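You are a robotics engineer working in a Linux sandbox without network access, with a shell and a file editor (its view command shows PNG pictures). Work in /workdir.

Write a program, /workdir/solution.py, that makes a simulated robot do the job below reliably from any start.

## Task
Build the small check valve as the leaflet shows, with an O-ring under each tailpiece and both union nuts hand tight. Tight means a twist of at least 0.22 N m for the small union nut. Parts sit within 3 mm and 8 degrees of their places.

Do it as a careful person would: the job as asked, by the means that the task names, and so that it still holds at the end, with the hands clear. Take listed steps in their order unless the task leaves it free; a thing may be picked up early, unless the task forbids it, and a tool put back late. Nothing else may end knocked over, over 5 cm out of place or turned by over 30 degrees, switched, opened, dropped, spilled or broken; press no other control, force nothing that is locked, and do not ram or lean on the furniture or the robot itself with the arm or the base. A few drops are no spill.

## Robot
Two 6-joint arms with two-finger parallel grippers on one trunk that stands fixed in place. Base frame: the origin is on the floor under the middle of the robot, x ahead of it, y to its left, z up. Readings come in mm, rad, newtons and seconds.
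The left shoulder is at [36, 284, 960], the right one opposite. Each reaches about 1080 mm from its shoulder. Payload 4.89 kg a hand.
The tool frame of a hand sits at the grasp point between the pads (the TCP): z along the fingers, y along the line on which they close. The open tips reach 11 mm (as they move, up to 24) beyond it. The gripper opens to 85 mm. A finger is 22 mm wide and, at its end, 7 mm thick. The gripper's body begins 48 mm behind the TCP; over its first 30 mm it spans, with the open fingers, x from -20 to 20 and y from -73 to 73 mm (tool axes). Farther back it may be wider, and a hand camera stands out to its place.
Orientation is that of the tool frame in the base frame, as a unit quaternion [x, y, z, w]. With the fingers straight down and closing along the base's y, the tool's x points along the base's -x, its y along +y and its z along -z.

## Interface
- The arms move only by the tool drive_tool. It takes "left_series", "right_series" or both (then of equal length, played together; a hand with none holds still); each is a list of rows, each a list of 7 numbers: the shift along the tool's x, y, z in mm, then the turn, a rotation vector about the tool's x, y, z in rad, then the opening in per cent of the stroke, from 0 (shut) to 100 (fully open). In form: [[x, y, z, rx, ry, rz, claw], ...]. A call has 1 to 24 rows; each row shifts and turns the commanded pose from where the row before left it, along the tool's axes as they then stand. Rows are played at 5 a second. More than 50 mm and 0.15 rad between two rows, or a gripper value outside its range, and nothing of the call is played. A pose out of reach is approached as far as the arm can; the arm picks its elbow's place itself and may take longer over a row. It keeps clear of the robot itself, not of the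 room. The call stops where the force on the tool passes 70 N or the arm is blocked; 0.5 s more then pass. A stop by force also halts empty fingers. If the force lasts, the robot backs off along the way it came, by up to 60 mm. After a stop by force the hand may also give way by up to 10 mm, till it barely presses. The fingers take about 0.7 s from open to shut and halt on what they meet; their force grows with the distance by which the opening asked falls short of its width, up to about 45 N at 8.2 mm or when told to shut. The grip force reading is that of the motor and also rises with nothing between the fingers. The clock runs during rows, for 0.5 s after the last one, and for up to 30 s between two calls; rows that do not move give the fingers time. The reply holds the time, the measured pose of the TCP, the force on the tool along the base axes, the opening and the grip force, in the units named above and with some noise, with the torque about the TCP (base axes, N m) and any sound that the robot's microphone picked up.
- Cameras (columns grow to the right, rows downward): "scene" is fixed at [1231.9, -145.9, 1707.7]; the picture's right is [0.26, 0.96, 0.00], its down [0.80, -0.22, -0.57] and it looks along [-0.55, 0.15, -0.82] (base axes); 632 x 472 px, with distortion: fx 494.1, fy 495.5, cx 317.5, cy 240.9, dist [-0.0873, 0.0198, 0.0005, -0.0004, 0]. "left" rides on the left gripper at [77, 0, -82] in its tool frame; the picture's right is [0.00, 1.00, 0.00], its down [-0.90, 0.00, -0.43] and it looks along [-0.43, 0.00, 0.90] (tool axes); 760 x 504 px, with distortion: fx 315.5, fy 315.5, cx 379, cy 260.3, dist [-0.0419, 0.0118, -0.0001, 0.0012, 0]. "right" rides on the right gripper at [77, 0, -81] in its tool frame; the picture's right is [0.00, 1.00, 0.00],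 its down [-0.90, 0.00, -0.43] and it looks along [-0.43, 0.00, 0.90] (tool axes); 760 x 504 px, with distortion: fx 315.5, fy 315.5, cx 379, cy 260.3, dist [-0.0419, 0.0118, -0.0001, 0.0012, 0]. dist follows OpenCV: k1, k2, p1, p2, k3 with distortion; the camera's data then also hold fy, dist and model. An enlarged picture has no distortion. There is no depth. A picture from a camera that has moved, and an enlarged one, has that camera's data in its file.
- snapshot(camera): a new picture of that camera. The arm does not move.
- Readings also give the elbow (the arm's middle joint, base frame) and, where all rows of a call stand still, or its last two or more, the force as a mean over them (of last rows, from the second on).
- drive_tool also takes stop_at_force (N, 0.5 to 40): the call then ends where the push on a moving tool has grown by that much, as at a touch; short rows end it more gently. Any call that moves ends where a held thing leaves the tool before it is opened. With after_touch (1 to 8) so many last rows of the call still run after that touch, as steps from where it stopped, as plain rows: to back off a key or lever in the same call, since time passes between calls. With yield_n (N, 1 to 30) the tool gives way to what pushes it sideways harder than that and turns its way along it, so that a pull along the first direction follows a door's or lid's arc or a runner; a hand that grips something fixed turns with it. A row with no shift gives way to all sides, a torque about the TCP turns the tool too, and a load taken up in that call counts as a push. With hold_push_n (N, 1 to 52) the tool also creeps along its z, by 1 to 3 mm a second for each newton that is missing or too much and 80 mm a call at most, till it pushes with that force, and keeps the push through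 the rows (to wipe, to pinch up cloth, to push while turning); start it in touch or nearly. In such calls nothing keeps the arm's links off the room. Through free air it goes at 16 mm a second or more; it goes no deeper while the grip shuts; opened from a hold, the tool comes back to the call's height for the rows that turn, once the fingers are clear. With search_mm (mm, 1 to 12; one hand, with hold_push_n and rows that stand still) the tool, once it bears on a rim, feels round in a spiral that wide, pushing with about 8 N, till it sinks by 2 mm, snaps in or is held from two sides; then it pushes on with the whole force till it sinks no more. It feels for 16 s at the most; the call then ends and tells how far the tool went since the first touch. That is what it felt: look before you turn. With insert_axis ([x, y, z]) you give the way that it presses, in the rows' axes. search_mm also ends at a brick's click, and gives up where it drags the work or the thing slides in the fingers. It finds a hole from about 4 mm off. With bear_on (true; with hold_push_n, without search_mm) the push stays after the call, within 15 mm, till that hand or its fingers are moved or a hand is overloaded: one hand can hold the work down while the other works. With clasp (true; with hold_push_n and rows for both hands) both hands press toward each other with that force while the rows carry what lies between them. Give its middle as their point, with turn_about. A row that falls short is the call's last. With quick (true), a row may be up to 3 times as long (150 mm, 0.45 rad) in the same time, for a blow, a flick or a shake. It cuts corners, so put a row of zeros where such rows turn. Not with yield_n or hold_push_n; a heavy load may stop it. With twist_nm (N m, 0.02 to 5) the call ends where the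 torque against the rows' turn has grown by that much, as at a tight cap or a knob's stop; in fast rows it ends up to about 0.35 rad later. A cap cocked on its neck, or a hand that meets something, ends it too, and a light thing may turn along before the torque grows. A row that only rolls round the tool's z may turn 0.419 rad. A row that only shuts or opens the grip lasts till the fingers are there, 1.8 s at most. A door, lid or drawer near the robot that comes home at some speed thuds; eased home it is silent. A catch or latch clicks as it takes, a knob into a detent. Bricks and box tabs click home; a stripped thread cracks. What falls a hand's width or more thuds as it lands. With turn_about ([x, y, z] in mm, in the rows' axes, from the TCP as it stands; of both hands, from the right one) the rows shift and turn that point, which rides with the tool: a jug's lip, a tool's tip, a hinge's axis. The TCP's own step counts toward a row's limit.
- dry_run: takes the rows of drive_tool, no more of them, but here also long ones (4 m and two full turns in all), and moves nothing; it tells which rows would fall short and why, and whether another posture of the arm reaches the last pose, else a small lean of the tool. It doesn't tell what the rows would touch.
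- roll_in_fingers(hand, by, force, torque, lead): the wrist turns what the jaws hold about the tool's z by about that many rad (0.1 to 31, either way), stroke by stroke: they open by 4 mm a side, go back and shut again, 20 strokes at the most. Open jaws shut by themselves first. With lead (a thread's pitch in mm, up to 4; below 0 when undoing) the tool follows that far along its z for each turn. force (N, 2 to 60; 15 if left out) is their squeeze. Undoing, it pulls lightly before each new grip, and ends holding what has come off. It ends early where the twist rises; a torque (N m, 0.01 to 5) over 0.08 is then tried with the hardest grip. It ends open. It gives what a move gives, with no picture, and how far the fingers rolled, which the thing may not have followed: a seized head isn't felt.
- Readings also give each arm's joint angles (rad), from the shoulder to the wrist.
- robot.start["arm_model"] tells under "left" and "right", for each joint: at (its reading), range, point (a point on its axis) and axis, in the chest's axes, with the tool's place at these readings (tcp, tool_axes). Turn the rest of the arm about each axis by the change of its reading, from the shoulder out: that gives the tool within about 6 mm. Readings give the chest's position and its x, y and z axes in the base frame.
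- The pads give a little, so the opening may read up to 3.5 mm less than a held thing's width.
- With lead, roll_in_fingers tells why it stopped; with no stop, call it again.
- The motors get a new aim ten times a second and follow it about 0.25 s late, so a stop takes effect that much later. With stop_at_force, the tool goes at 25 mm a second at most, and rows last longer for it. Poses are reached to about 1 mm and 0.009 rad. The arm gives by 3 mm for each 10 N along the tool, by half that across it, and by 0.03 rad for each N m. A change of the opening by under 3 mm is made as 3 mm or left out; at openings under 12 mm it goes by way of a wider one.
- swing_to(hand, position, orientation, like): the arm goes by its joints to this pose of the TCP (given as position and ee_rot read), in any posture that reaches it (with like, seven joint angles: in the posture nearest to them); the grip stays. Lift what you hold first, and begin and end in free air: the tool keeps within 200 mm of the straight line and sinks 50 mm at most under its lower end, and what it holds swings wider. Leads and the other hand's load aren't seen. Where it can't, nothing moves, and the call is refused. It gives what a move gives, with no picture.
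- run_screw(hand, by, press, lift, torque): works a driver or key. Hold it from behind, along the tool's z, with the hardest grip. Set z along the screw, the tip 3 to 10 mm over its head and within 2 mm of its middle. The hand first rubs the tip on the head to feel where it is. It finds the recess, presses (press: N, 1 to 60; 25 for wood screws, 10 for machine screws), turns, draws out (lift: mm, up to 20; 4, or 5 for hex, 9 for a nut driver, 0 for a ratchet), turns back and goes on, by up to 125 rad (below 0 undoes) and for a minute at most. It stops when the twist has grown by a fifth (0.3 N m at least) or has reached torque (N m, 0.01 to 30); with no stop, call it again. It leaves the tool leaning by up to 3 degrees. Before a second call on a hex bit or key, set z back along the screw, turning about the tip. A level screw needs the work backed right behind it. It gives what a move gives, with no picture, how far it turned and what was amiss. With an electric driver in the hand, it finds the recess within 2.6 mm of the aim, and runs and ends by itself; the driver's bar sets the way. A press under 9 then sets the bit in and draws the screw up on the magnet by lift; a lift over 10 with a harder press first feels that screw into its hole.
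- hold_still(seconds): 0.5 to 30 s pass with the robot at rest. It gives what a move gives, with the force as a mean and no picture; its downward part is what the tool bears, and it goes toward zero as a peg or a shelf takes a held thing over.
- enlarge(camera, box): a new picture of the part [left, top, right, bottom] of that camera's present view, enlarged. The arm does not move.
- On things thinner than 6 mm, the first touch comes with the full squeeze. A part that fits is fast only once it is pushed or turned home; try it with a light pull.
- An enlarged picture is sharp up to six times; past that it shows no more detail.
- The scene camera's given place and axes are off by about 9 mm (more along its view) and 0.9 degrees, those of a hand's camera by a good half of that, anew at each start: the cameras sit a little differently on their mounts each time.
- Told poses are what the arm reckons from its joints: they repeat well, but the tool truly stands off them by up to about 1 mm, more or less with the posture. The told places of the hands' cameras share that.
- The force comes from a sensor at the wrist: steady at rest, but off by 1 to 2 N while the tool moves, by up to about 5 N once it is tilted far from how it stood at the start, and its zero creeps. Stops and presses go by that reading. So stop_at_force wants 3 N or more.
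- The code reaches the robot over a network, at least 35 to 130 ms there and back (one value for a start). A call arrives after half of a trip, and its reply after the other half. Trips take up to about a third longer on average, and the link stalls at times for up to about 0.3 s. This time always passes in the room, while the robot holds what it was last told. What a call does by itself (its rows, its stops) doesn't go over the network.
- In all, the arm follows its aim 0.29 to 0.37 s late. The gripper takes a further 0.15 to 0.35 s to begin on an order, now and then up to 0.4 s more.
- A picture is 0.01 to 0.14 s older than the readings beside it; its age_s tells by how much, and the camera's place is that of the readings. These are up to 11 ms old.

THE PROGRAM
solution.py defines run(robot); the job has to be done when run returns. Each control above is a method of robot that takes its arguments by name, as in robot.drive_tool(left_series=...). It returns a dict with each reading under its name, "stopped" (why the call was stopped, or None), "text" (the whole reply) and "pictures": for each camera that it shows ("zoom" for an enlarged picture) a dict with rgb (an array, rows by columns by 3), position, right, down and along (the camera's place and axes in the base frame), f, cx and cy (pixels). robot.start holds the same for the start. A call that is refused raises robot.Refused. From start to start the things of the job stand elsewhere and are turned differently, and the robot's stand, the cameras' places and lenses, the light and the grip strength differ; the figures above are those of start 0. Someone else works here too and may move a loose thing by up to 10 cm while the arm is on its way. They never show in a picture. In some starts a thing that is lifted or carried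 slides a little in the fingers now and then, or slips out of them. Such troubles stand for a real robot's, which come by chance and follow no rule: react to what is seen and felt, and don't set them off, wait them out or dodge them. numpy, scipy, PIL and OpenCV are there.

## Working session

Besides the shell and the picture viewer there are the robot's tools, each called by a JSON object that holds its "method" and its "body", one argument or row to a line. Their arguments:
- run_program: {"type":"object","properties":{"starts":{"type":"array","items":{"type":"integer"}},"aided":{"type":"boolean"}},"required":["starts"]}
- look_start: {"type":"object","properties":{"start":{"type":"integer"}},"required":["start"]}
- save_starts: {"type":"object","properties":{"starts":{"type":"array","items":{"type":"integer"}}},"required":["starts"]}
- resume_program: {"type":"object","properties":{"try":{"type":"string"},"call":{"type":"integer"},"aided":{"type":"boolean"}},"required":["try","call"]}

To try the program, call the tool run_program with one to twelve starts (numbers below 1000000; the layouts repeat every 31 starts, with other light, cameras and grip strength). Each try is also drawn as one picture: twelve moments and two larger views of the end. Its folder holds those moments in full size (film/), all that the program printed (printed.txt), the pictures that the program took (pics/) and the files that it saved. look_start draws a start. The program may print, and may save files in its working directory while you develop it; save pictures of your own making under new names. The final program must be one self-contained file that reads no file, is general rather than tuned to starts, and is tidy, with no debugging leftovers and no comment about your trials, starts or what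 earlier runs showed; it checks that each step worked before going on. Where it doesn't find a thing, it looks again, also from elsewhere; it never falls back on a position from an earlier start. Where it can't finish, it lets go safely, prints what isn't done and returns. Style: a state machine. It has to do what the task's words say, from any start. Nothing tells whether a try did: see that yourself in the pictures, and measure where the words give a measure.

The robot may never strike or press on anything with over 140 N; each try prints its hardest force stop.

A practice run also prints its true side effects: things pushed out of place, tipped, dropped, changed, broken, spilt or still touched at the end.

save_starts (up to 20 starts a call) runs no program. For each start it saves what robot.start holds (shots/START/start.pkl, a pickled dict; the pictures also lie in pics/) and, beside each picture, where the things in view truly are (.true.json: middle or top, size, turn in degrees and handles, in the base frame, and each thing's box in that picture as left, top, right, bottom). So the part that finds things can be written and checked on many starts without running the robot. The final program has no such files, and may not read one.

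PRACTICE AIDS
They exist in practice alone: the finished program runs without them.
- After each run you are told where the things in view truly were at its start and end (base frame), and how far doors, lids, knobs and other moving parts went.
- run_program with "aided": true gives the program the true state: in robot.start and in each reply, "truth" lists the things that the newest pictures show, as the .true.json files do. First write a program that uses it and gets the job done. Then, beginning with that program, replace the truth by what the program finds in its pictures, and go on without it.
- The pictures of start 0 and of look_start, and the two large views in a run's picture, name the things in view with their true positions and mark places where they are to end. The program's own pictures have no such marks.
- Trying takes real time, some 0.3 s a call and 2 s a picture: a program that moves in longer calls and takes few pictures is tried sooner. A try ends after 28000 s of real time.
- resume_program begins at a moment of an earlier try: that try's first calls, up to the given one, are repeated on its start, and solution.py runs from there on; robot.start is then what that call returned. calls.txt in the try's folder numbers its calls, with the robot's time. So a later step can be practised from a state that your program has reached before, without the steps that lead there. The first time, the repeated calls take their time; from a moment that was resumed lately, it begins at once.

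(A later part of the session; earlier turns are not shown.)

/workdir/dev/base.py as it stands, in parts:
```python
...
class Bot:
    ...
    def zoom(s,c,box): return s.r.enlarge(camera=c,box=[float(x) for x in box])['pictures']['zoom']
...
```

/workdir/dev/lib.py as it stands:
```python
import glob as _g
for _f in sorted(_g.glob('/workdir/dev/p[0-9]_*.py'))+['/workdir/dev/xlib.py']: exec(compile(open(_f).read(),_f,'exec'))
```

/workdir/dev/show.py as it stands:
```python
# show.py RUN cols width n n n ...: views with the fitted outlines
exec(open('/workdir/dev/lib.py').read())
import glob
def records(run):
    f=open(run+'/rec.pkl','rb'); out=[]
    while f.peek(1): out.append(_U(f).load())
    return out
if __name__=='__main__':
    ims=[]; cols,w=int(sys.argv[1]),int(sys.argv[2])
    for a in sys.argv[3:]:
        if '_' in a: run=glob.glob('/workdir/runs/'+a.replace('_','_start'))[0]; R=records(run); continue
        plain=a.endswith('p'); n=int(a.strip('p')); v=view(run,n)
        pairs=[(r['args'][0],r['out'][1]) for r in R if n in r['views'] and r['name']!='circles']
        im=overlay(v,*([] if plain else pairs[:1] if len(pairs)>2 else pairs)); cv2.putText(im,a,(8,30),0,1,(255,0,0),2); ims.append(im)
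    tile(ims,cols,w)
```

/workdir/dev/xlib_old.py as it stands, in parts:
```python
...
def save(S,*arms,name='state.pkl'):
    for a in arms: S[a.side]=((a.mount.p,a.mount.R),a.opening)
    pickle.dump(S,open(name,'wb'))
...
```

```bash
cd /workdir; cat dev/p8_*.py
```

```text
# ---------------------------------------------------------------- the job

class State(Enum):
    CALIBRATE = auto()
    SURVEY = auto()
    STAND = auto()
    FETCH = auto()
    INSERT = auto()
    CHECK = auto()
    CENTRE = auto()
    PRESS = auto()
    SCREW = auto()
    TIGHTEN = auto()
    TURN_OVER = auto()
    RECOVER = auto()
    FINISH = auto()
    DONE = auto()


STATION, INWARD = vec(620, 40, 980), heading(40 * DEG)      # where the holder takes the valve, and from which side
LYING = leaning(np.pi / 2, 24)


def resting_axes(thing):
    """The ways in which a part usually rests, and those in which it may after a fall."""
    kind = thing.kind
    if thing.fitted:
        return [UP] + LYING, leaning(78 * DEG, 16)
    if kind.ends:
        return [UP] + LYING[:12], [-UP] + LYING[12:] + leaning(20 * DEG, 8) + leaning(78 * DEG, 16)
    if kind is BALL:
        return [UP], []
    return ([UP], leaning(15 * DEG, 8)) if kind.flat else ([UP] + leaning(22 * DEG, 8), [-UP] + LYING)


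def over_nut(nut, arm):
    """The pose, next to the arm's present one, in which the fingers take the nut along its axis."""
    return Pose(nut.at((NUT.hold - NUT.depth + fingertip(NUT.width)) * UP), axes_from(-nut.z, arm.pose.R[:, 0]))


def overlap(one, other):
    """Whether either thing's middle lies inside the other."""
    def inside(thing, point):
        local, heights = thing.pose.local(point), thing.hull[:, 2]
        return norm(local[:2]) < thing.shape.radius + 6 and heights.min() - 12 < local[2] < heights.max() + 12
    return inside(one, other.middle) or inside(other, one.middle)


class Job:
    """Builds the valve. Each state has a method of its name, which does that step and gives the next state."""
    PATIENCE, STEP_LIMIT = 4, 28

    def __init__(self, robot):
        readings = dict(robot.start)
        self.arms = [Arm(robot, side, readings, readings["arm_model"][side]) for side in ("left", "right")]
        self.worker, self.holder = self.arms    # the left hand turns the nuts, the right one holds against it
        self.bench = None
        self.calibrated = False
        self.valve = Valve(INLET_UP)
        self.todo = list(LEAFLET)
        self.offered = False        # the next part has been over the mouth, and so may be in its place
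        self.surveyed = False       # nothing has been moved since the last survey
        self.doubts = []
        self.setbacks = self.steps = self.nudges = 0

    def step(self, state):
        self.steps += 1
        try:
            if self.steps > self.STEP_LIMIT and state is not State.FINISH:
                return State.FINISH
            return getattr(self, state.name.lower())()
        except (Setback, self.worker.robot.Refused) as trouble:
            print(f"{state.name.lower()}: {trouble}")
            if isinstance(trouble, Missing):
                self.doubts.append(trouble)
            self.setbacks += 1
            return State.DONE if state is State.FINISH else State.RECOVER if self.setbacks <= self.PATIENCE else State.FINISH

    def advance(self, state):
        """Counts the next part as fitted, and goes on to that state."""
        self.todo.pop(0)
        self.offered, self.setbacks, self.steps, self.nudges = False, 0, 0, 0
        return state

    # ---- finding things

    def calibrate(self):
        _, board = find_board([arm.look() for arm in self.arms])
        self.bench = bench = self.bench or Bench(board, self.arms)
        shifts = []
        for arm in (self.holder, self.worker):
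            bench.make_way_for(arm)
            shifts.append(calibrate(bench, arm))
        bench.board = bench.board.shifted(np.mean(shifts, axis=0))
        self.calibrated = True
        return State.SURVEY

    def survey(self):
        bench, groups = self.bench, []
        turn, shift = ((0, 0), (0.35, -40), (-0.35, 40))[self.setbacks % 3]
        for arm in sorted(self.arms, key=lambda each: each.parked):
            bench.make_way_for(arm)
            arm.grip(STROKE)
            groups.append([])
            for x in (-170, 30, 230):
                azimuths = round_about(-arm.outward * (np.pi / 2 + turn))
                bench.viewpoint(arm, bench.board.at((x, 50 + shift, 0)), azimuths, 18 * DEG, 340)
                groups[-1].append(arm.look())
        survey = Survey(bench, groups)
        bench.things, bench.clutter = [], survey.clutter()
        for thing in reversed(self.identify(survey)):
            bench.add(thing)
        if self.valve not in bench.things:
            raise Setback("the valve's body is not in sight")
        self.surveyed = True
        return State.STAND

    def identify(self, survey):
        """Shares out the survey's sightings among the valve and the parts still to be fitted, the clearest first."""
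        things, sightings, found = [self.valve] + [Thing(kind) for kind in self.todo], [], {}
        for stage in range(2):
            for kind, thing in {thing.kind: thing for thing in things if found.get(thing, 0) < 0.8}.items():
                for merit, pose in survey.candidates(thing, resting_axes(thing)[stage]):
                    doubts = sum(norm(each.place - pose.at(kind.shape.middle)) < kind.shape.size / 3
                                 for each in self.doubts if each.kind is kind)
                    sightings.append((merit / thing.figure.merit * 0.7 ** doubts * 0.92 ** stage, kind, pose))
            found = {}
            for merit, kind, pose in sorted(sightings, key=first, reverse=True):
                thing = next((each for each in things if each.kind is kind and each not in found), None)
                if thing and merit > 0.45:
                    thing.pose = pose
                    if not any(overlap(thing, other) for other in found):
                        found[thing] = merit
        return list(found)

    def arm_for(self, thing):
        """The arm that takes the thing best."""
        def cost(arm):
            relay = thing is not self.valve and not arm.reaches(self.valve.mouth.p)
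            return plan_grasp(self.bench, arm, thing)[0] + 25 * relay + 4 * arm.parked + arm.distance(thing.middle) / 100

        arm = min(self.arms, key=cost)
        self.bench.make_way_for(arm)
        return arm

    def arm_at_valve(self):
        """The arm that is out already, if it reaches the valve, else the worker."""
        arm = next((each for each in self.arms if not each.parked and each.reaches(self.valve.mouth.p)), self.worker)
        self.bench.make_way_for(arm)
        return arm

    def examine(self, thing):
        """Measures the thing with the arm that takes it best, and gives that arm."""
        for _ in range(2):
            arm = self.arm_at_valve() if thing.fitted and self.stands_well() else self.arm_for(thing)
            arm.grip(thing.kind.wide)
            inspect(self.bench, arm, thing)
            if thing is self.valve and self.stands_well() or plan_grasp(self.bench, arm, thing)[2]:
                break
        return arm

    def look_at_top(self, arm, slant):
        valve = self.valve
        above = 12 * bool(valve.cap())
        load = max(0, arm.held.points[:, 2].max() - 24) if arm.held else 0
        return two_views(self.bench, arm, valve, valve.mouth.at(above * UP), 30 + above / 2, slant, 180 + above + load,
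                         11 * DEG * bool(arm.held))

    def find_top(self, arm, slant=18 * DEG):
        """Measures where the standing valve is, by its mouth or by what caps it. Gives the pictures."""
        valve, cap, views = self.valve, self.valve.cap(), self.look_at_top(arm, slant)
        if cap:
            share, pose = measure(cap.shape, views, valve.pose * cap.pose, 8)
            if share < 0.75 * cap.kind.share:
                raise Missing(valve)
            valve.pose = valve.pose.shifted((pose.p - valve.pose.p) * (1, 1, 0))
            cap.pose = valve.pose.inverse() * pose
        else:
            merit, mouth = find_circles(views, valve.kind.ends[1], valve.mouth, 7)
            if merit < 0.5:
                raise Missing(valve)
            valve.pose = valve.pose.shifted(mouth.p - valve.mouth.p)
        return views

    # ---- the steps

    def stand(self):
        """Sees to it that the valve stands on the mat with the right end up."""
        bench, valve = self.bench, self.valve
        if not (self.offered and valve.fitted and self.stands_well()):
            arm = self.examine(valve)
            if not self.stands_well():
                pick(bench, arm, valve)
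                put_down(bench, arm)
                return State.STAND
        valve.pose = on_axis(valve.middle - valve.shape.middle, UP)
        valve.pose = valve.pose.shifted(UP * (0.5 - bench.headroom(valve.points)))
        return State.CHECK if self.offered else State.FETCH if self.todo else State.FINISH

    def stands_well(self):
        valve = self.valve
        on_mat = (abs(self.bench.board.local(valve.middle)[:2]) < MAT_HALF - 14).all()
        return on_mat and valve.tilt < 12 * DEG and self.worker.reaches(valve.middle)

    def fetch(self):
        """Picks up the next part; if it cannot go onto the valve as it is held, stands it on a better place first."""
        bench, kind = self.bench, self.todo[0]
        thing = next((each for each in bench.things if each.kind is kind), None)
        if not thing:
            raise Setback(f"no {kind.name} is in sight")
        arm = self.examine(thing)
        lean = pick(bench, arm, thing)
        self.surveyed = False
        if (lean <= DIRECT_LEAN or kind.wall) and arm.reaches(self.valve.mouth.p):
            return State.INSERT
        put_down(bench, arm)
        return State.FETCH

    def insert(self):
        """Lowers the held part into or onto the mouth, feeling for contact, and lets go if it went deep enough."""
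        bench, valve, kind = self.bench, self.valve, self.todo[0]
        arm = next(each for each in self.arms if each.held)
        lowest, highest = kind.entry
        for _ in range(2):
            self.find_top(arm)
            mouth = valve.mouth.p
            top = mouth + UP * (valve.points[:, 2].max() - mouth[2])
            obstacles = bench.obstacles(arm, [valve])
            yaw = max(round_about(arm.yaw),
                      key=lambda yaw: min(15, bench.access(arm, arm.placing(mouth + lowest * UP, yaw), kind.wide, 80, obstacles)))
            self.offered = True
            bench.travel(arm, arm.placing(top + 20 * UP, yaw))
            check_hold(arm)
            arm.move(arm.placing(top + 4 * UP, yaw), speed=40, exact=True)
            arm.heard = ""
            arm.feel(arm.placing(mouth + lowest * UP, yaw), 3 if kind.flat else 6, 3 if kind.flat else 4)
            if ((arm.pose * arm.held.pose).p - mouth)[2] < highest:
                self.expect_in_place()
                if kind.wall:
                    shed_ring(arm)
                let_go(arm)
                return State.CHECK
            arm.move(arm.placing(top + 25 * UP, yaw), speed=40)
            check_hold(arm)
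        raise Setback(f"the {kind.name} does not go onto the valve")

    def check(self):
        """Looks whether the part that was let go, or has slipped out, lies in its place."""
        valve, kind, arm = self.valve, self.todo[0], self.arm_at_valve()
        self.expect_in_place()
        views = self.look_at_top(arm, 22 * DEG) if kind in CAPS else self.find_top(arm, 9 * DEG)
        seat = valve.mouth.shifted(kind.seat * UP)
        pose, in_place = find_at_seat(kind, views, seat)
        if in_place or (self.nudges and pose and norm((pose.p - seat.p)[:2]) < 1.8 and (pose.p - seat.p)[2] < 3):
            valve.fitted[-1].pose = valve.pose.inverse() * (on_axis(pose.p, UP) if kind in CAPS else seat)
            return State.PRESS if kind.press else State.SCREW if kind is NUT else self.advance(State.FETCH)
        if pose and kind is O_RING and norm(pose.p - seat.p) < 10 and self.nudges < 3:
            valve.fitted[-1].pose = valve.pose.inverse() * pose
            return State.CENTRE
        if pose and (kind not in INSIDE or pose.at(kind.hold * UP)[2] > valve.mouth.p[2] + kind.depth):
            self.bench.add(Thing(kind, pose))
        elif not self.surveyed:
            raise Setback(f"the {kind.name} is not in its place")
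        valve.fitted.pop()
        return State.FETCH

    def expect_in_place(self):
        if len(self.valve.fitted) + len(self.todo) == len(LEAFLET):
            self.valve.fitted.append(Thing(self.todo[0], self.valve.seat(self.todo[0].seat)))

    def centre(self):
        """Nudges an O-ring that lies beside its groove into it, with a finger that rises to help it over the lip."""
        valve, arm, opening = self.valve, self.arm_at_valve(), 60
        mouth = valve.mouth.p
        offset = ((valve.pose * valve.fitted[-1].pose).p - mouth) * (1, 1, 0)
        yaw = min(bearing(offset) + vec(-90, 90) * DEG, key=lambda each: abs(wrapped(each - arm.facing(mouth))))
        tips = mouth + unit(offset) * (O_RING.shape.radius + 0.6 - opening / 2) - 0.3 * UP
        end = tool_down(tips + fingertip(opening) * UP, yaw)
        start = end.shifted((norm(offset) + 3) * (unit(offset) - 0.4 * UP))
        self.nudges += 1
        arm.grip(opening)
        self.bench.travel(arm, start.shifted(30 * UP))
        arm.move(start, speed=30, exact=True)
        arm.move(end, speed=4)
        arm.move(start, start.shifted(30 * UP), speed=30)
        return State.CHECK

    def press(self):
        """Presses a push fit home with the fingertips, no harder than it takes to make it snap."""
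        valve, kind = self.valve, self.todo[0]
        arm = self.arm_at_valve()
        opening, forces = kind.press
        tips = valve.mouth.p + fingertip(opening) * UP
        arm.grip(opening)
        self.bench.travel(arm, tool_down(tips + 35 * UP, arm.facing(tips)))
        arm.move(tool_down(tips + 24 * UP, arm.facing(tips)), speed=60, exact=True)
        arm.feel(arm.aim.shifted(-28 * UP), 10, 4)
        for force in forces:
            arm.push(force, 8)
            if "snap" in arm.heard:
                break
        arm.ease(force)
        arm.move(arm.pose.shifted(8 * UP))
        arm.feel(arm.pose.shifted(-20 * UP), 6, 4)
        height = (arm.pose.p - tips)[2]
        arm.move(arm.pose.shifted(35 * UP))
        if height > 1.8:
            raise Setback(f"the {kind.name} stands {height:.1f} mm proud")
        return self.advance(State.FETCH)

    def face_nut(self, thing, pose):
        """Sets the open fingers squarely round the nut, alone or on the valve, and winds the wrist back. Gives its pose."""
        arm, place = self.worker, thing.cap().pose if thing is self.valve else Pose(0 * UP, np.eye(3))
        guess = pose * place
        arm.grip(NUT.wide)
        arm.move(over_nut(guess, arm), speed=60)
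        arm.roll(arm.wrist_room(-1))
        seen = sight(arm, thing.figure, pose)
        if not seen or angle_between(seen.z, UP) > 20 * DEG:
            raise Setback("the nut is not between the fingers")
        nut = seen * place
        if angle_between(nut.z, UP) < 2 * DEG:
            nut = on_axis(nut.at(NUT.shape.middle) - NUT.shape.middle, UP)
        arm.move(over_nut(nut, arm), speed=30, exact=True)
        return nut

    def screw(self):
        """Runs the nut most of the way down while a push keeps the valve from turning on the mat."""
        arm, valve = self.worker, self.valve
        self.bench.make_way_for(arm)
        arm.grip(NUT.wide)
        nut = valve.pose * valve.cap().pose
        valve.fitted[-2].pose = valve.seat(TAILPIECE.seat)
        self.bench.travel(arm, tool_down(nut.p + 75 * UP, arm.facing(nut.p)))
        for _ in range(8):
            nut = self.face_nut(valve.cap(), nut)
            height = (nut.p - valve.mouth.p)[2]
            valve.pose = valve.pose.shifted((nut.p - valve.pose.p) * (1, 1, 0))
            valve.cap().pose = valve.seat(height)
            if height < NUT_HOME + THREAD_LEAD + 0.5:
                return State.TIGHTEN
            arm.grip(0)
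            arm.push(20, 3)
            angle = arm.wrist_room(1)
            arm.roll(angle, hold_push_n=20)
            arm.ease(20)
            nut = nut.shifted(-UP * THREAD_LEAD * angle / (2 * np.pi))
        raise Setback("the nut does not run down its thread")

    def tighten(self):
        """Lifts the valve by its nut into the other hand, which holds the barrel while the nut is turned tight."""
        bench, valve, worker, holder = self.bench, self.valve, self.worker, self.holder
        cap = valve.cap()
        take_hold(bench, worker, valve, 0)
        worker.move(worker.pose.shifted(40 * UP), speed=50)
        foot, yaw = STATION - valve.shape.middle, worker.facing(STATION)
        bench.travel(worker, worker.placing(foot, yaw))
        side = Pose(STATION - 6 * INWARD, axes_from(INWARD, -UP))
        holder.grip(75)
        bench.travel(holder, side.shifted(-70 * side.z))
        check_hold(worker)
        worker.move(worker.placing(foot, yaw), speed=30, exact=True)
        holder.move(side, speed=50, exact=True)
        hand_over(worker, holder)
        for _ in range(4):
            nut = self.face_nut(valve, holder.pose * valve.pose)
            valve.pose = holder.pose.inverse() * nut * cap.pose.inverse()
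            twist = self.turn_nut()
            check_hold(holder)
            cap.pose = valve.seat(NUT_HOME)
            if twist:
                print(f"nut tight at {twist:.2f} N m")
                valve.change_ends()
                return self.advance(State.TURN_OVER)
        raise Setback("the nut does not come tight")

    def turn_nut(self):
        """One stroke: briskly while the nut runs free, then in small steps. Gives the twist, if it came tight."""
        arm = self.worker
        zero = arm.moment[2]
        arm.grip(0)
        if abs(arm.width - NUT.width) > 3:
            raise Setback("the nut is not in the fingers")
        twists = []
        while arm.wrist_room(1, 2.95) > 0.05:
            if arm.wrist_room(1) > 0.5 and (not twists or len(twists) > 6 and max(twists[-3:]) < TIGHT / 2):
                arm.roll(arm.wrist_room(1) - 0.3, 0.12, THREAD_LEAD, twist_nm=TIGHT / 2)
                twists = []
            arm.roll(0.04, lead=THREAD_LEAD, pause=2)
            twists.append(arm.moment[2] - zero)
            if len(twists) > 1 and min(twists[-2:]) > TIGHT and np.mean(twists[-2:]) > 1.5 * TIGHT:
                return max(twists)
            if twists[-1] > 2.3 * TIGHT:
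                return twists[-1]
        return None

    def turn_over(self):
        """The holder rolls the valve over; the other hand takes its upper end and stands it on the mat again."""
        bench, valve, worker, holder = self.bench, self.valve, self.worker, self.holder
        worker.grip(70)
        worker.move(worker.pose.shifted(110 * UP))
        holder.roll(holder.wrist_room(-1, 2.97), 0.2)
        body, cap = holder.pose * valve.pose, valve.cap()
        tips = cap.pose.p[2] + NUT.hold - NUT.depth if cap else 70
        grasp = Pose((tips + fingertip(50)) * UP, body.R.T @ axes_from(-body.z, holder.pose.z))
        bench.travel(worker, (body * grasp).shifted(65 * body.z))
        check_hold(holder)
        if cap:
            seen = sight(worker, valve.figure, body)
            if not seen:
                raise Setback("the valve's upper end is not in sight")
            body = Pose(seen.p, turn_onto(body.z, seen.z) @ body.R)
        else:
            mouth = body.shifted(valve.shape.height * body.z)
            merit, seen = find_circles([worker.look(mouth.p, 34)], valve.kind.ends[1], mouth, 9)
            body = body.shifted((seen.p - mouth.p) * (merit > 0.6))
        worker.move((body * grasp).shifted(60 * body.z), speed=50)
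        if worker.feel(body * grasp, 25, 10):
            raise Setback("the fingers met something on their way to the valve")
        valve.pose = holder.pose.inverse() * body
        hand_over(holder, worker)
        holder.grip(80)
        holder.move(holder.pose.shifted(-90 * holder.pose.z))
        bench.park(holder)
        check_hold(worker)
        put_down(bench, worker)
        self.surveyed = False
        return State.STAND

    def recover(self):
        for arm in sorted(self.arms, key=lambda each: bool(each.held)):
            free_hand(self.bench, arm)
        return State.SURVEY if self.calibrated else State.CALIBRATE

    def finish(self):
        if self.todo:
            print("not done:", ", ".join(kind.name for kind in self.todo))
        self.recover()
        return State.DONE


def run(robot):
    job, state = Job(robot), State.CALIBRATE
    while state is not State.DONE:
        state = job.step(state)
```

```bash
cd /workdir; cat dev/xlib.py dev/x_off.py dev/data.py dev/ed.py; ls dev runs | head -120; nproc; free -g
```

```text
# ======== development hooks (not part of the final program)
import pickle, time, os, sys, io
from PIL import Image
np.set_printoptions(precision=2, suppress=True, linewidth=170)
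NAMES={'clear valve body':'body','grey ball cage':'cage','orange check ball':'ball','thick seat seal':'seat seal','white seat carrier':'carrier','thin o-ring':'O-ring','small tailpiece':'tailpiece','small union nut':'union nut'}
KINDS={k:v for k,v in globals().items() if isinstance(v,Kind)}
SHAPES={id(v.shape):k for k,v in KINDS.items()}
_G=globals()
_A=assembly; FIG={}
def kname(o): return next(k for k,v in KINDS.items() if v is o)
def assembly(body,caps):
    o=_A(body,caps); SHAPES[id(o.shape)]='FIG'; FIG[id(o.shape)]=(kname(body),[(kname(k),float(h),w) for k,h,w in caps]); return o
class _P(pickle.Pickler):
    def persistent_id(s,o):
        if isinstance(o,Kind): return ('g',next(k for k,v in KINDS.items() if v is o))
        if isinstance(o,Shape) and id(o) in FIG: return ('f',FIG[id(o)])
        if isinstance(o,Shape): return ('s',SHAPES[id(o)])
        if isinstance(o,State): return ('e',o.name)
        if isinstance(o,type) and _G.get(o.__name__) is o and o.__module__==Pose.__module__: return ('g',o.__name__)
        if isinstance(o,Count): return ('r',0)
        if isinstance(o,Missing): return ('m',(s.persistent_id(o.kind)[1],o.place.tolist()))
class _U(pickle.Unpickler):
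    robot=None
    def persistent_load(s,p):
        if p[0]=='f': return assembly(_G[p[1][0]],tuple((_G[k],h,w) for k,h,w in p[1][1])).shape
        if p[0]=='m':
            m=Missing.__new__(Missing); m.kind,m.place=_G[p[1][0]],vec(*p[1][1]); return m
        return {'g':lambda n:_G[n],'s':lambda n:_G[n].shape,'e':lambda n:State[n],'r':lambda n:s.robot}[p[0]](p[1])
def store(path,o):
    with open(path,'wb') as f: _P(f).dump(o)
def fetch(path,robot=None):
    u=_U(open(path,'rb')); u.robot=robot; return u.load()
def overlay(view,*pairs):
    im=(255*(view.rgb/255.)**.75).astype('uint8')
    for shape,pose in pairs:
        for u in view.outline(shape,pose,60)[1]: cv2.circle(im,tuple(int(x) for x in np.round(u*16)),20,(0,255,0),-1,cv2.LINE_AA,4)
    return im
def tile(ims,cols,w,path='/tmp/a.png'):
    h=int(w*ims[0].shape[0]/ims[0].shape[1]); out=np.zeros((h*((len(ims)+cols-1)//cols),w*cols,3),'uint8')
    for i,m in enumerate(ims): out[i//cols*h:(i//cols+1)*h,i%cols*w:(i%cols+1)*w]=cv2.resize(m,(w,h),interpolation=cv2.INTER_AREA)
    Image.fromarray(out).save(path)
def view(run,n):
    d=fetch('%s/w%03d.pkl'%(run,n)); d['picture']['rgb']=np.array(Image.open(io.BytesIO(d['picture']['rgb'])))
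    v=View(**d); v.n=n; return v
def tilt(p): return np.degrees(p.z[:2]).round(1) if p.z[2]>.8 else p.z.round(2)
class Count:
    def __init__(s,r,n=0): s.r=r; s.n=n; s.start=r.start; s.Refused=r.Refused; s.t=0; s.truth=[]; s.views=0
    def __getattr__(s,k):
        f=getattr(s.r,k)
        def g(**kw):
            s.n+=1; r=f(**kw); s.t=r.get('t',s.t); s.truth=r.get('truth',s.truth)
            if (r.get('stopped') and 'changed by as much' not in r['stopped']) or r.get('heard'): log('   !!',(r.get('stopped') or '')[:70],r.get('heard') or '')
            return r
        return g
ROBOT=[None]
def log(*a):
    with open('log.txt','a') as f: print(ROBOT[0].n,'%.0fs'%ROBOT[0].t,*a,file=f)
def true_of(shape,pose):
    if id(shape) in FIG: shape=INLET_UP.shape
    name=KINDS[SHAPES[id(shape)]].name; c=pose.at(shape.middle)
    T=[(norm(vec(*t['centre'])-c),t) for t in ROBOT[0].truth if NAMES.get(t['name'])==name]
    if not T: return ''
    t=min(T,key=first)[1]; return 'true-est %s t%d'%((vec(*t['centre'])-c).round(1),t['tilt'])
def hook():
    V=View.__init__
    def init(s,picture,tool,mount,width,white):
        V(s,picture,tool,mount,width,white); s.args=dict(picture=picture,tool=tool,mount=mount,width=width,white=white)
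    View.__init__=init
    L=Arm.look
    def look(s,*a):
        v=L(s,*a); ROBOT[0].views+=1; v.n=ROBOT[0].views; b=io.BytesIO(); Image.fromarray(v.rgb).save(b,'PNG',compress_level=1)
        store('w%03d.pkl'%v.n,dict(v.args,picture=dict({k:x for k,x in v.args['picture'].items() if k in('f','fy','cx','cy','dist')},rgb=b.getvalue()))); return v
    Arm.look=look
    def record(name,views,args,out):
        with open('rec.pkl','ab') as f: _P(f).dump(dict(name=name,by=sys._getframe(2).f_code.co_name if '<' not in sys._getframe(2).f_code.co_name else sys._getframe(3).f_code.co_name,views=[v.n for v in views],args=args,out=out,truth=[t for t in ROBOT[0].truth if t['name'] in NAMES]))
    M,Lo,F,PG=measure,locate,find_circles,plan_grasp
    def measure_(shape,views,guess,radius):
        o=M(shape,views,guess,radius); record('measure',views,(shape,guess,radius),o)
        log('  measure',SHAPES[id(shape)],[v.n for v in views],'%.2f'%o[0],o[1].p.round(1),'d',(o[1].at(shape.middle)-guess.at(shape.middle)).round(1),tilt(o[1]),true_of(shape,o[1])); return o
    def locate_(shape,v,pose,radius,*a,**k):
        o=Lo(shape,v,pose,radius,*a,**k); by=sys._getframe(1).f_code.co_name
        by='shed' if by=='<genexpr>' and sys._getframe(2).f_code.co_name=='shed_ring' else by
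        if by in('pick','sight','shed'):
            record('locate',[v],(shape,pose,radius),o); h=v.tool.inverse()*o[1]
            log('  '+by,SHAPES[id(shape)],v.n,'%.2f'%o[0],'d(tool)',((o[1].at(shape.middle)-pose.at(shape.middle))@v.tool.R).round(1),np.degrees(h.z[:2]).round(1),'w',v.width,true_of(shape,o[1]))
        return o
    def circles_(views,circles,frame,span):
        o=F(views,circles,frame,span); record('circles',views,(circles,frame,span),o)
        log('  circles',circles[0][0],[v.n for v in views],'%.2f'%o[0],o[1].p.round(1),'d',(o[1].p-frame.p).round(1)[:2]); return o
    def plan_(bench,arm,thing):
        t=time.time(); o=PG(bench,arm,thing)
        if sys._getframe(1).f_code.co_name=='pick' and o[2]: log('  grasp',arm.side,'cost %.0f lean %.0f tilt %.0f'%(o[0],o[1]/DEG,angle_between(o[2].z,-UP)/DEG),'%.1fs'%(time.time()-t))
        return o
    _G.update(measure=measure_,locate=locate_,find_circles=circles_,plan_grasp=plan_)
    Fe=Arm.feel
    def feel(s,pose,*a):
        o=Fe(s,pose,*a); log('  feel',sys._getframe(1).f_code.co_name,o,'short',(s.pose.p-pose.p).round(1),'at',s.pose.p.round(1),'w',s.width); return o
    Arm.feel=feel
    R=Arm.roll
    def roll(s,*a,**k):
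        o=R(s,*a,**k)
        if sys._getframe(1).f_code.co_name=='turn_nut':
            j=sys._getframe(1).f_locals['self']; log('  twist',s.moment,j.holder.moment,'q6 %.2f'%s.q[5],s._read('force'),s.width,[(t['name'][-4:],t['yaw']) for t in ROBOT[0].truth if t['name'] in('clear valve body','small union nut') and t['centre'][2]>900])
        return o
    Arm.roll=roll
    Fo,Gr=Arm.follow,Arm.grip
    def ringlog(s,what):
        f=sys._getframe(2); by=[f.f_code.co_name,f.f_back.f_code.co_name]
        B=[t for t in ROBOT[0].truth if t['name']=='clear valve body']; T=[t for t in ROBOT[0].truth if t['name']=='thin o-ring']
        if B and T and ('shed_ring' in by or 'centre' in by):
            b=vec(*B[0]['centre'])+52*UP; t=min(T,key=lambda t:norm(vec(*t['centre'])-b)); R=axes_from(-UP,s.pose.R[:,0])
            log('  ring',what,((vec(*t['centre'])-b)@R).round(1),'t',t['tilt'],'tip',((s.pose.at(fingertip(s.width)*UP)-b)@R).round(1),'F',s.force[2],'bt',B[0]['tilt'])
    def follow(s,*a,**k): o=Fo(s,*a,**k); ringlog(s,'moved'); return o
    def grip(s,*a): Gr(s,*a); ringlog(s,'grip')
    Arm.follow,Arm.grip=follow,grip
    I=Job.identify
    def identify(s,survey):
        o=I(s,survey)
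        log('  survey',' | '.join('%s %s t%d'%(t.kind.name[-5:],t.middle.round().astype(int),t.tilt/DEG) for t in o)); return o
    Job.identify=identify
RESUME=None
def run(robot):
    hook(); ROBOT[0]=r=Count(robot); import builtins
    _G['print']=lambda *a,**k:(builtins.print(*a,**k),'file' in k or log('PRINT',*a))
    if RESUME and robot.start['t']>1:
        job,state,r.n,r.views=min((fetch(p,r) for p in RESUME),key=lambda j:abs(j[0].worker.readings['t']-robot.start['t'])); job.worker.readings.update(robot.start); job.__dict__.setdefault('nudges',0)
    else: job,state=Job(r),State.CALIBRATE
    while state is not State.DONE:
        store('job%04d.pkl'%r.n,(job,state,r.n,r.views)); log('==',state.name,job.todo[0].name if job.todo else '')
        try: state=job.step(state)
        except Exception:
            import traceback; log(traceback.format_exc()); print(traceback.format_exc()[-600:]); return
        if state is State.RECOVER: log('SETBACK')
    log('end',len(job.todo))

_FT=Job.find_top
def _ft(s,arm,*a):
    o=_FT(s,arm,*a); s.off=0*UP
    if not a and s.todo[0] is O_RING and len(s.todo)==WHICH[0] and not getattr(s,'forced',0):
        s.forced=1; s.off=heading(WHICH[1])*4.5; s.valve.pose=s.valve.pose.shifted(s.off); log('FORCED')
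    return o
Job.find_top=_ft
_In=Job.insert
def _ins(s):
    s.off=0*UP
    try: return _In(s)
    finally: s.valve.pose=s.valve.pose.shifted(-s.off)
Job.insert=_ins
_run=run; WHICH=[0,0]
def run(robot):
    g=np.random.default_rng(int(robot.start['left_position'][0]*10)); WHICH[:]=g.choice([3,3,6]),g.uniform(0,7); _run(robot)
exec(open('/workdir/dev/show.py').read().split("if __name__")[0])
def old_survey(r):
    W=[np.percentile(np.array(Image.open(sorted(glob.glob(r+'/pics/*%s.png'%h))[0]).convert('RGB')).reshape(-1,3),85,axis=0) for h in('right','left')]; vs=[]
    for i,f in enumerate(sorted(glob.glob(r+'/v*survey.pkl'))):
        d=pickle.load(open(f,'rb')); tool=Pose(*d['tool']); vs.append(View(dict(rgb=d['rgb'],f=d['focal'][0],fy=d['focal'][1],cx=d['centre'][0],cy=d['centre'][1],dist=d['dist']),tool,tool.inverse()*Pose(*d['camera']),d['width'],W[i//3]))
    T=pickle.load(open(r+'/truth.pkl','rb')); b=Pose(*T['board']); b.p[2]=770
    return vs,b,T['truth']
OLD=sorted(glob.glob('/workdir/runs/03[01]_start*'))
def jobs(run):
    for f in sorted(glob.glob(run+'/job*.pkl')): yield fetch(f)
def new_surveys(run):
    for job,state,n,nv in jobs(run):
        if state is State.SURVEY and os.path.exists('%s/w%03d.pkl'%(run,nv+6)): yield job,[view(run,nv+k) for k in range(1,7)]
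def sub(path,old,new,count=1):
    path='/workdir/dev/'+path if not path.startswith('/') else path
    import glob; path=glob.glob(path+'*')[0] if not path.endswith('.py') else path
    s=open(path).read(); assert old in s,(path,old); open(path,'w').write(s.replace(old,new,count))
dev:
base.py
cal0.py
data.py
e1.py
e10.py
e11.py
e12.py
e13.py
e14.py
e15.py
e16.py
e17.py
e18.py
e19.py
e2.py
e3.py
e4.py
e5.py
e6.py
e7.py
e8.py
e9.py
ed.py
fit0.py
layouts.py
lg.sh
lib.py
meas1.py
meas2.py
meas3.py
meas4.py
mk.sh
mont.py
mv.sh
p1_geom.py
p2_vision.py
p3_arm.py
p4_bench.py
p5_survey.py
p6_parts.py
p7_hands.py
p8_job.py
ring_stat.py
show.py
t1.py
t10.py
t11.py
t12.py
t13.py
t14.py
t15.py
t2.py
t3.py
t4.py
t5.py
t6.py
t7.py
t8.py
t9.py
t_kin.py
tw.py
why.py
x_off.py
x_ring.py
x_ring2.py
xlib.py
xlib_old.py

runs:
002_start10
003_start10
004_start10
005_start10
006_start10
007_start0
008_start0
009_start0
010_start4
011_start4
012_start4
013_start4
014_start4
015_start4
016_start4
017_start4
018_start4
019_start4
020_start4
021_start4
022_start4
023_start4
024_start4
025_start4
026_start4
027_start4
028_start4
029_start4
030_start0
030_start10
031_start32
031_start34
031_start36
031_start38
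031_start39
031_start43
032_start0
032_start4
033_start0
033_start4
034_start4
035_start4
036_start37
036_start41
036_start44
036_start63
037_start62
037_start65
037_start67
037_start68
2
               total        used        free      shared  buff/cache   available
Mem:               3           0           3           0           0           3
Swap:              0           0           0
```

```bash
cd /workdir; ls runs/002_start10/pics runs/003_start10/pics | head -60; ls runs | tail -30; cat dev/show.py dev/lg.sh; ls shots | head -50; df -h /workdir | tail -1
```

```text
runs/002_start10/pics:
000_left.json
000_left.png
000_right.json
000_right.png
000_scene.json
000_scene.png
001_zoom.json
001_zoom.png
002_zoom.json
002_zoom.png

runs/003_start10/pics:
000_left.json
000_left.png
000_right.json
000_right.png
000_scene.json
000_scene.png
001_zoom.json
001_zoom.png
002_zoom.json
002_zoom.png
003_zoom.json
003_zoom.png
004_zoom.json
004_zoom.png
005_zoom.json
005_zoom.png
006_zoom.json
006_zoom.png
007_left.json
007_left.png
045_start125
045_start93
045_start96
045_start97
045_start98
045_start99
046_start127
046_start128
046_start131
046_start134
046_start135
046_start136
046_start138
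046_start158
046_start159
046_start162
046_start165
046_start166
047_start47
047_start48
047_start49
047_start50
047_start51
047_start52
047_start53
047_start54
047_start55
047_start56
047_start57
047_start58
# show.py RUN cols width n n n ...: views with the fitted outlines
exec(open('/workdir/dev/lib.py').read())
import glob
def records(run):
    f=open(run+'/rec.pkl','rb'); out=[]
    while f.peek(1): out.append(_U(f).load())
    return out
if __name__=='__main__':
    ims=[]; cols,w=int(sys.argv[1]),int(sys.argv[2])
    for a in sys.argv[3:]:
        if '_' in a: run=glob.glob('/workdir/runs/'+a.replace('_','_start'))[0]; R=records(run); continue
        plain=a.endswith('p'); n=int(a.strip('p')); v=view(run,n)
        pairs=[(r['args'][0],r['out'][1]) for r in R if n in r['views'] and r['name']!='circles']
        im=overlay(v,*([] if plain else pairs[:1] if len(pairs)>2 else pairs)); cv2.putText(im,a,(8,30),0,1,(255,0,0),2); ims.append(im)
    tile(ims,cols,w)
#!/bin/bash
# lg.sh RUN [from [to]]
awk -v a=${2:-0} -v b=${3:-99999} '$1+0>=a && $1+0<=b' /workdir/runs/${1/_/_start}/log.txt | sed 's/  */ /g; s/true-est/T/; s/\[ /[/g; s/ \]/]/g' | cut -c1-${W:-150}
0
1
10
11
12
13
14
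15
3
4
5
6
7
8
9
/dev/vda        252G   20G   62G  24% /
```

View /workdir/start0/pics/000_scene.png

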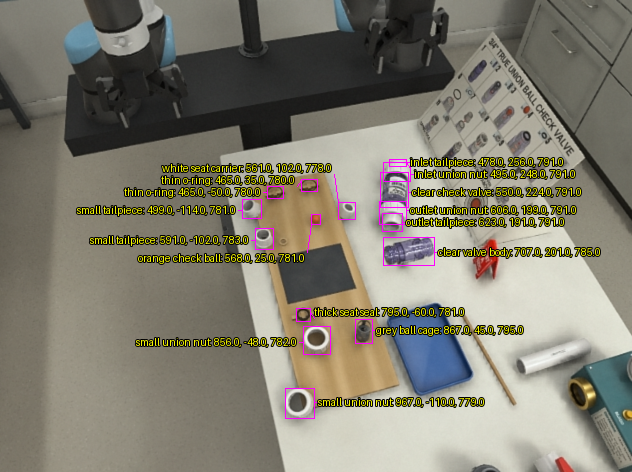

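```bash
cd /workdir; python3 -c "
from PIL import Image
import glob
for f in sorted(glob.glob('runs/00[23]_start10/pics/*zoom.png')): print(f, Image.open(f).size)
"; ls runs/003_start10/pics runs/004_start10/pics; ls *.png /tmp/*.png 2>/dev/null
```

```text
runs/002_start10/pics/001_zoom.png (632, 472)
runs/002_start10/pics/002_zoom.png (632, 472)
runs/003_start10/pics/001_zoom.png (632, 472)
runs/003_start10/pics/002_zoom.png (632, 472)
runs/003_start10/pics/003_zoom.png (632, 472)
runs/003_start10/pics/004_zoom.png (632, 472)
runs/003_start10/pics/005_zoom.png (632, 472)
runs/003_start10/pics/006_zoom.png (632, 472)
runs/003_start10/pics:
000_left.json
000_left.png
000_right.json
000_right.png
000_scene.json
000_scene.png
001_zoom.json
001_zoom.png
002_zoom.json
002_zoom.png
003_zoom.json
003_zoom.png
004_zoom.json
004_zoom.png
005_zoom.json
005_zoom.png
006_zoom.json
006_zoom.png
007_left.json
007_left.png

runs/004_start10/pics:
000_left.json
000_left.png
000_right.json
000_right.png
000_scene.json
000_scene.png
003_left.json
003_left.png
004_zoom.json
004_zoom.png
005_zoom.json
005_zoom.png
006_zoom.json
006_zoom.png
007_zoom.json
007_zoom.png
008_zoom.json
008_zoom.png
009_zoom.json
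009_zoom.png
010_zoom.json
010_zoom.png
011_zoom.json
011_zoom.png
012_zoom.json
012_zoom.png
/tmp/a.png
/tmp/b.png
/tmp/m0.png
/tmp/m1.png
/tmp/m2.png
```

```bash
cd /workdir; python3 -c "
from PIL import Image
import glob
fs=sorted(glob.glob('runs/004_start10/pics/*zoom.png'))+['runs/004_start10/pics/003_left.png']
out=Image.new('RGB',(380*5,252*2))
for i,f in enumerate(fs): out.paste(Image.open(f).resize((380,252)),(i%5*380,i//5*252))
out.save('/tmp/a.png')
"
```

```text
(no output)
```

View /tmp/a.png

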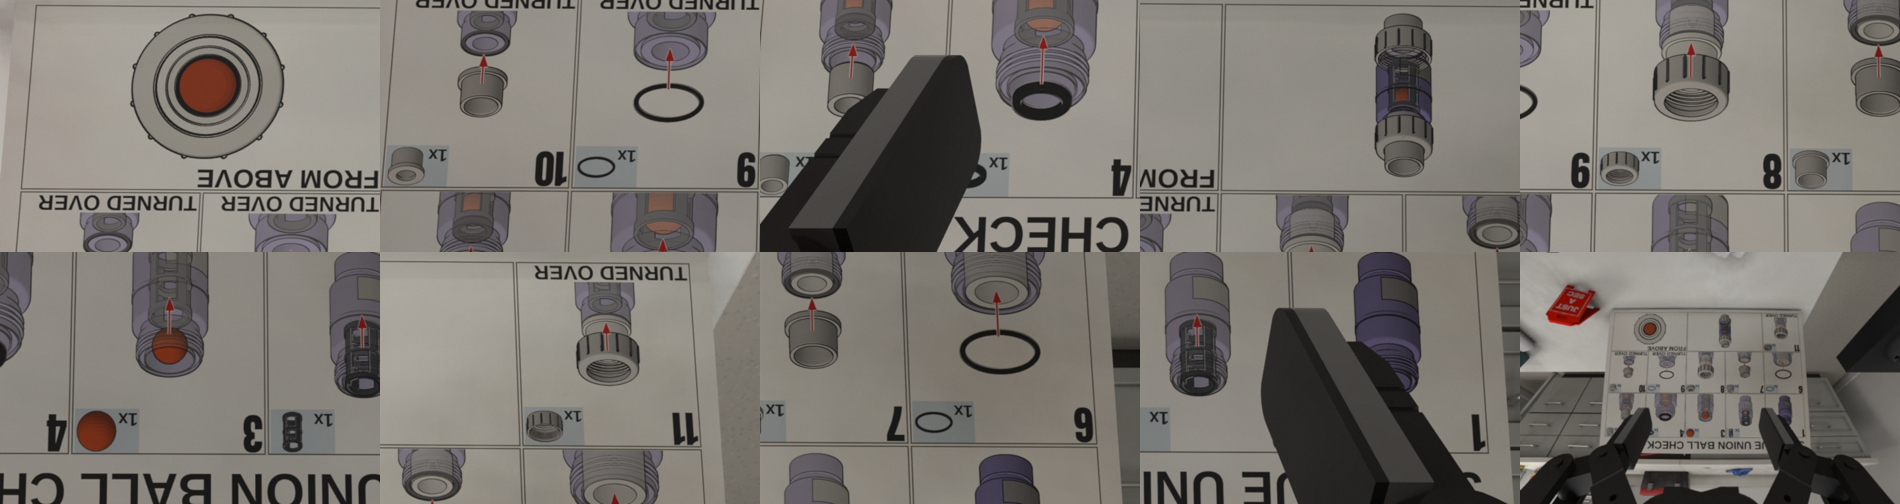

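```bash
cd /workdir; python3 -c "
from PIL import Image
import glob
fs=['runs/047_start%d/pics/000_scene.png'%k for k in range(47,59)]
out=Image.new('RGB',(474*4,354*3))
for i,f in enumerate(fs): out.paste(Image.open(f).resize((474,354)),(i%4*474,i//4*354))
out.save('/tmp/a.png')
"; for k in 52 53; do echo == $k; W=170 dev/lg.sh 047_$k | grep "==\|PRINT\|!!\|grasp\|survey" | head -70; done
```

```text
== 52
0 0s == CALIBRATE cage
40 72s == SURVEY cage
61 105s survey n nut [971 -15 783] t0 | n nut [995 -110 783] t0 | piece [633 20 784] t0 | ball [807 10 782] t0 | cage [875 -48 796] t0 | -ring [564 -15 780] t0 | seal [89
61 105s == STAND cage
71 133s grasp right cost -2 lean 0 tilt 3 0.2s
83 154s == STAND cage
93 168s == FETCH cage
103 182s grasp right cost -2 lean 0 tilt 2 0.3s
111 194s == INSERT cage
124 218s == CHECK cage
130 226s == FETCH ball
138 244s grasp right cost 10 lean 8 tilt 8 0.7s
141 252s PRINT fetch: no ball is at [806. 12. 783.]
141 252s == RECOVER ball
145 261s == SURVEY ball
168 302s survey n nut [971 -15 783] t0 | piece [635 19 784] t0 | n nut [993 -109 783] t0 | seal [894 -109 782] t0 | body [771 -21 823] t0 | -ring [564 -15 780] t0 | piece
168 302s == STAND ball
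175 320s == FETCH ball
183 338s grasp right cost 10 lean 8 tilt 8 1.0s
186 346s PRINT fetch: no ball is at [807. 12. 783.]
186 346s == RECOVER ball
190 355s == SURVEY ball
211 386s survey n nut [994 -109 783] t0 | n nut [970 -15 783] t0 | seal [894 -109 782] t0 | piece [634 19 784] t0 | -ring [564 -101 780] t0 | -ring [564 -15 780] t0 | bod
211 386s == STAND ball
218 406s == FETCH ball
218 406s PRINT fetch: no ball is in sight
218 406s == RECOVER ball
221 413s == SURVEY ball
242 448s survey n nut [971 -15 783] t0 | n nut [995 -109 783] t0 | seal [894 -109 782] t0 | piece [635 20 784] t0 | -ring [564 -15 780] t0 | -ring [564 -100 780] t0 | bod
242 448s == STAND ball
249 468s == FETCH ball
249 468s PRINT fetch: no ball is in sight
249 468s == RECOVER ball
252 476s == SURVEY ball
275 517s survey n nut [971 -15 783] t0 | n nut [995 -111 783] t0 | piece [635 20 784] t0 | seal [894 -109 782] t0 | -ring [566 -15 780] t0 | piece [879 -166 780] t22 | bo
275 517s == STAND ball
282 536s == FETCH ball
282 536s PRINT fetch: no ball is in sight
282 536s == FINISH ball
282 536s PRINT not done: ball, seat seal, carrier, O-ring, tailpiece, union nut, O-ring, tailpiece, union nut
== 53
0 0s == CALIBRATE cage
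41 73s == SURVEY cage
63 108s survey ball [644 -16 782] t0 | n nut [726 142 780] t22 | cage [763 64 795] t0 | seal [745 -9 782] t0 | body [569 103 822] t0 | -ring [414 84 780] t0 | n nut [839 
63 108s == STAND cage
73 143s grasp right cost -1 lean 0 tilt 2 0.2s
85 163s == STAND cage
95 177s == FETCH cage
105 190s grasp right cost -2 lean 0 tilt 0 0.3s
113 200s == INSERT cage
126 224s == CHECK cage
132 232s == FETCH ball
139 243s grasp right cost -2 lean 0 tilt 0 0.2s
147 252s == INSERT ball
161 273s == CHECK ball
167 281s == FETCH seat seal
174 290s grasp right cost -2 lean 0 tilt 3 0.0s
182 300s == INSERT seat seal
194 318s == CHECK seat seal
200 326s == FETCH carrier
207 338s grasp right cost -2 lean 0 tilt 0 0.3s
215 348s == INSERT carrier
216 351s !! stopped in row 11 (right hand): the held thing left the tool; the comm thud
216 351s PRINT insert: the right arm was stopped: stopped in row 11 (right hand): the held thing left the tool; the commanded pose is now the measured one
216 351s == RECOVER carrier
219 358s == SURVEY carrier
243 398s survey n nut [726 142 780] t22 | piece [484 54 784] t0 | -ring [415 84 780] t0 | n nut [840 -71 780] t22 | body [652 70 822] t0 | piece [545 -50 784] t0 | -ring 
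243 398s == STAND carrier
250 426s == FETCH carrier
257 437s grasp right cost -2 lean 0 tilt 1 0.3s
265 449s == INSERT carrier
277 469s == CHECK carrier
283 477s == PRESS carrier
293 494s !! snap
298 500s == FETCH O-ring
305 512s grasp right cost 5 lean 10 tilt 10 0.0s
313 521s == INSERT O-ring
335 550s == CHECK O-ring
341 557s == CENTRE O-ring
346 570s == CHECK O-ring
352 578s == CENTRE O-ring
357 591s == CHECK O-ring
363 599s PRINT check: the O-ring is not in its place
363 599s == RECOVER O-ring
366 608s == SURVEY O-ring
390 647s survey piece [484 55 784] t0 | n nut [727 142 780] t22 | n nut [840 -70 780] t22 | piece [546 -50 784] t0 | -ring [415 0 780] t0 | body [653 75 822] t0
390 647s == STAND O-ring
390 647s == CHECK O-ring
396 663s == FETCH O-ring
403 676s grasp right cost 2 lean 10 tilt 10 0.0s
411 685s == INSERT O-ring
429 711s == CHECK O-ring
435 719s == PRESS O-ring
439 727s !! stopped in row 15 (right hand): the force on the tool changed by as mu snap
444 735s == FETCH tailpiece
451 747s grasp right cost -2 lean 0 tilt 1 0.3s
459 758s == INSERT tailpiece
473 779s == CHECK tailpiece
479 787s == FETCH union nut
487 807s grasp left cost 8 lean 0 tilt 19 0.4s
495 817s == INSERT union nut
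511 844s == CHECK union nut
517 852s == SCREW union nut
559 914s == TIGHTEN union nut
582 966s !! stopped in row 21 (left hand): the torque grew by the amount asked; th 
590 976s PRINT nut tight at 0.36 N m
590 976s == TURN_OVER O-ring
608 1022s == STAND O-ring
615 1033s == FETCH O-ring
615 1033s PRINT fetch: no O-ring is in sight
615 1033s == RECOVER O-ring
```

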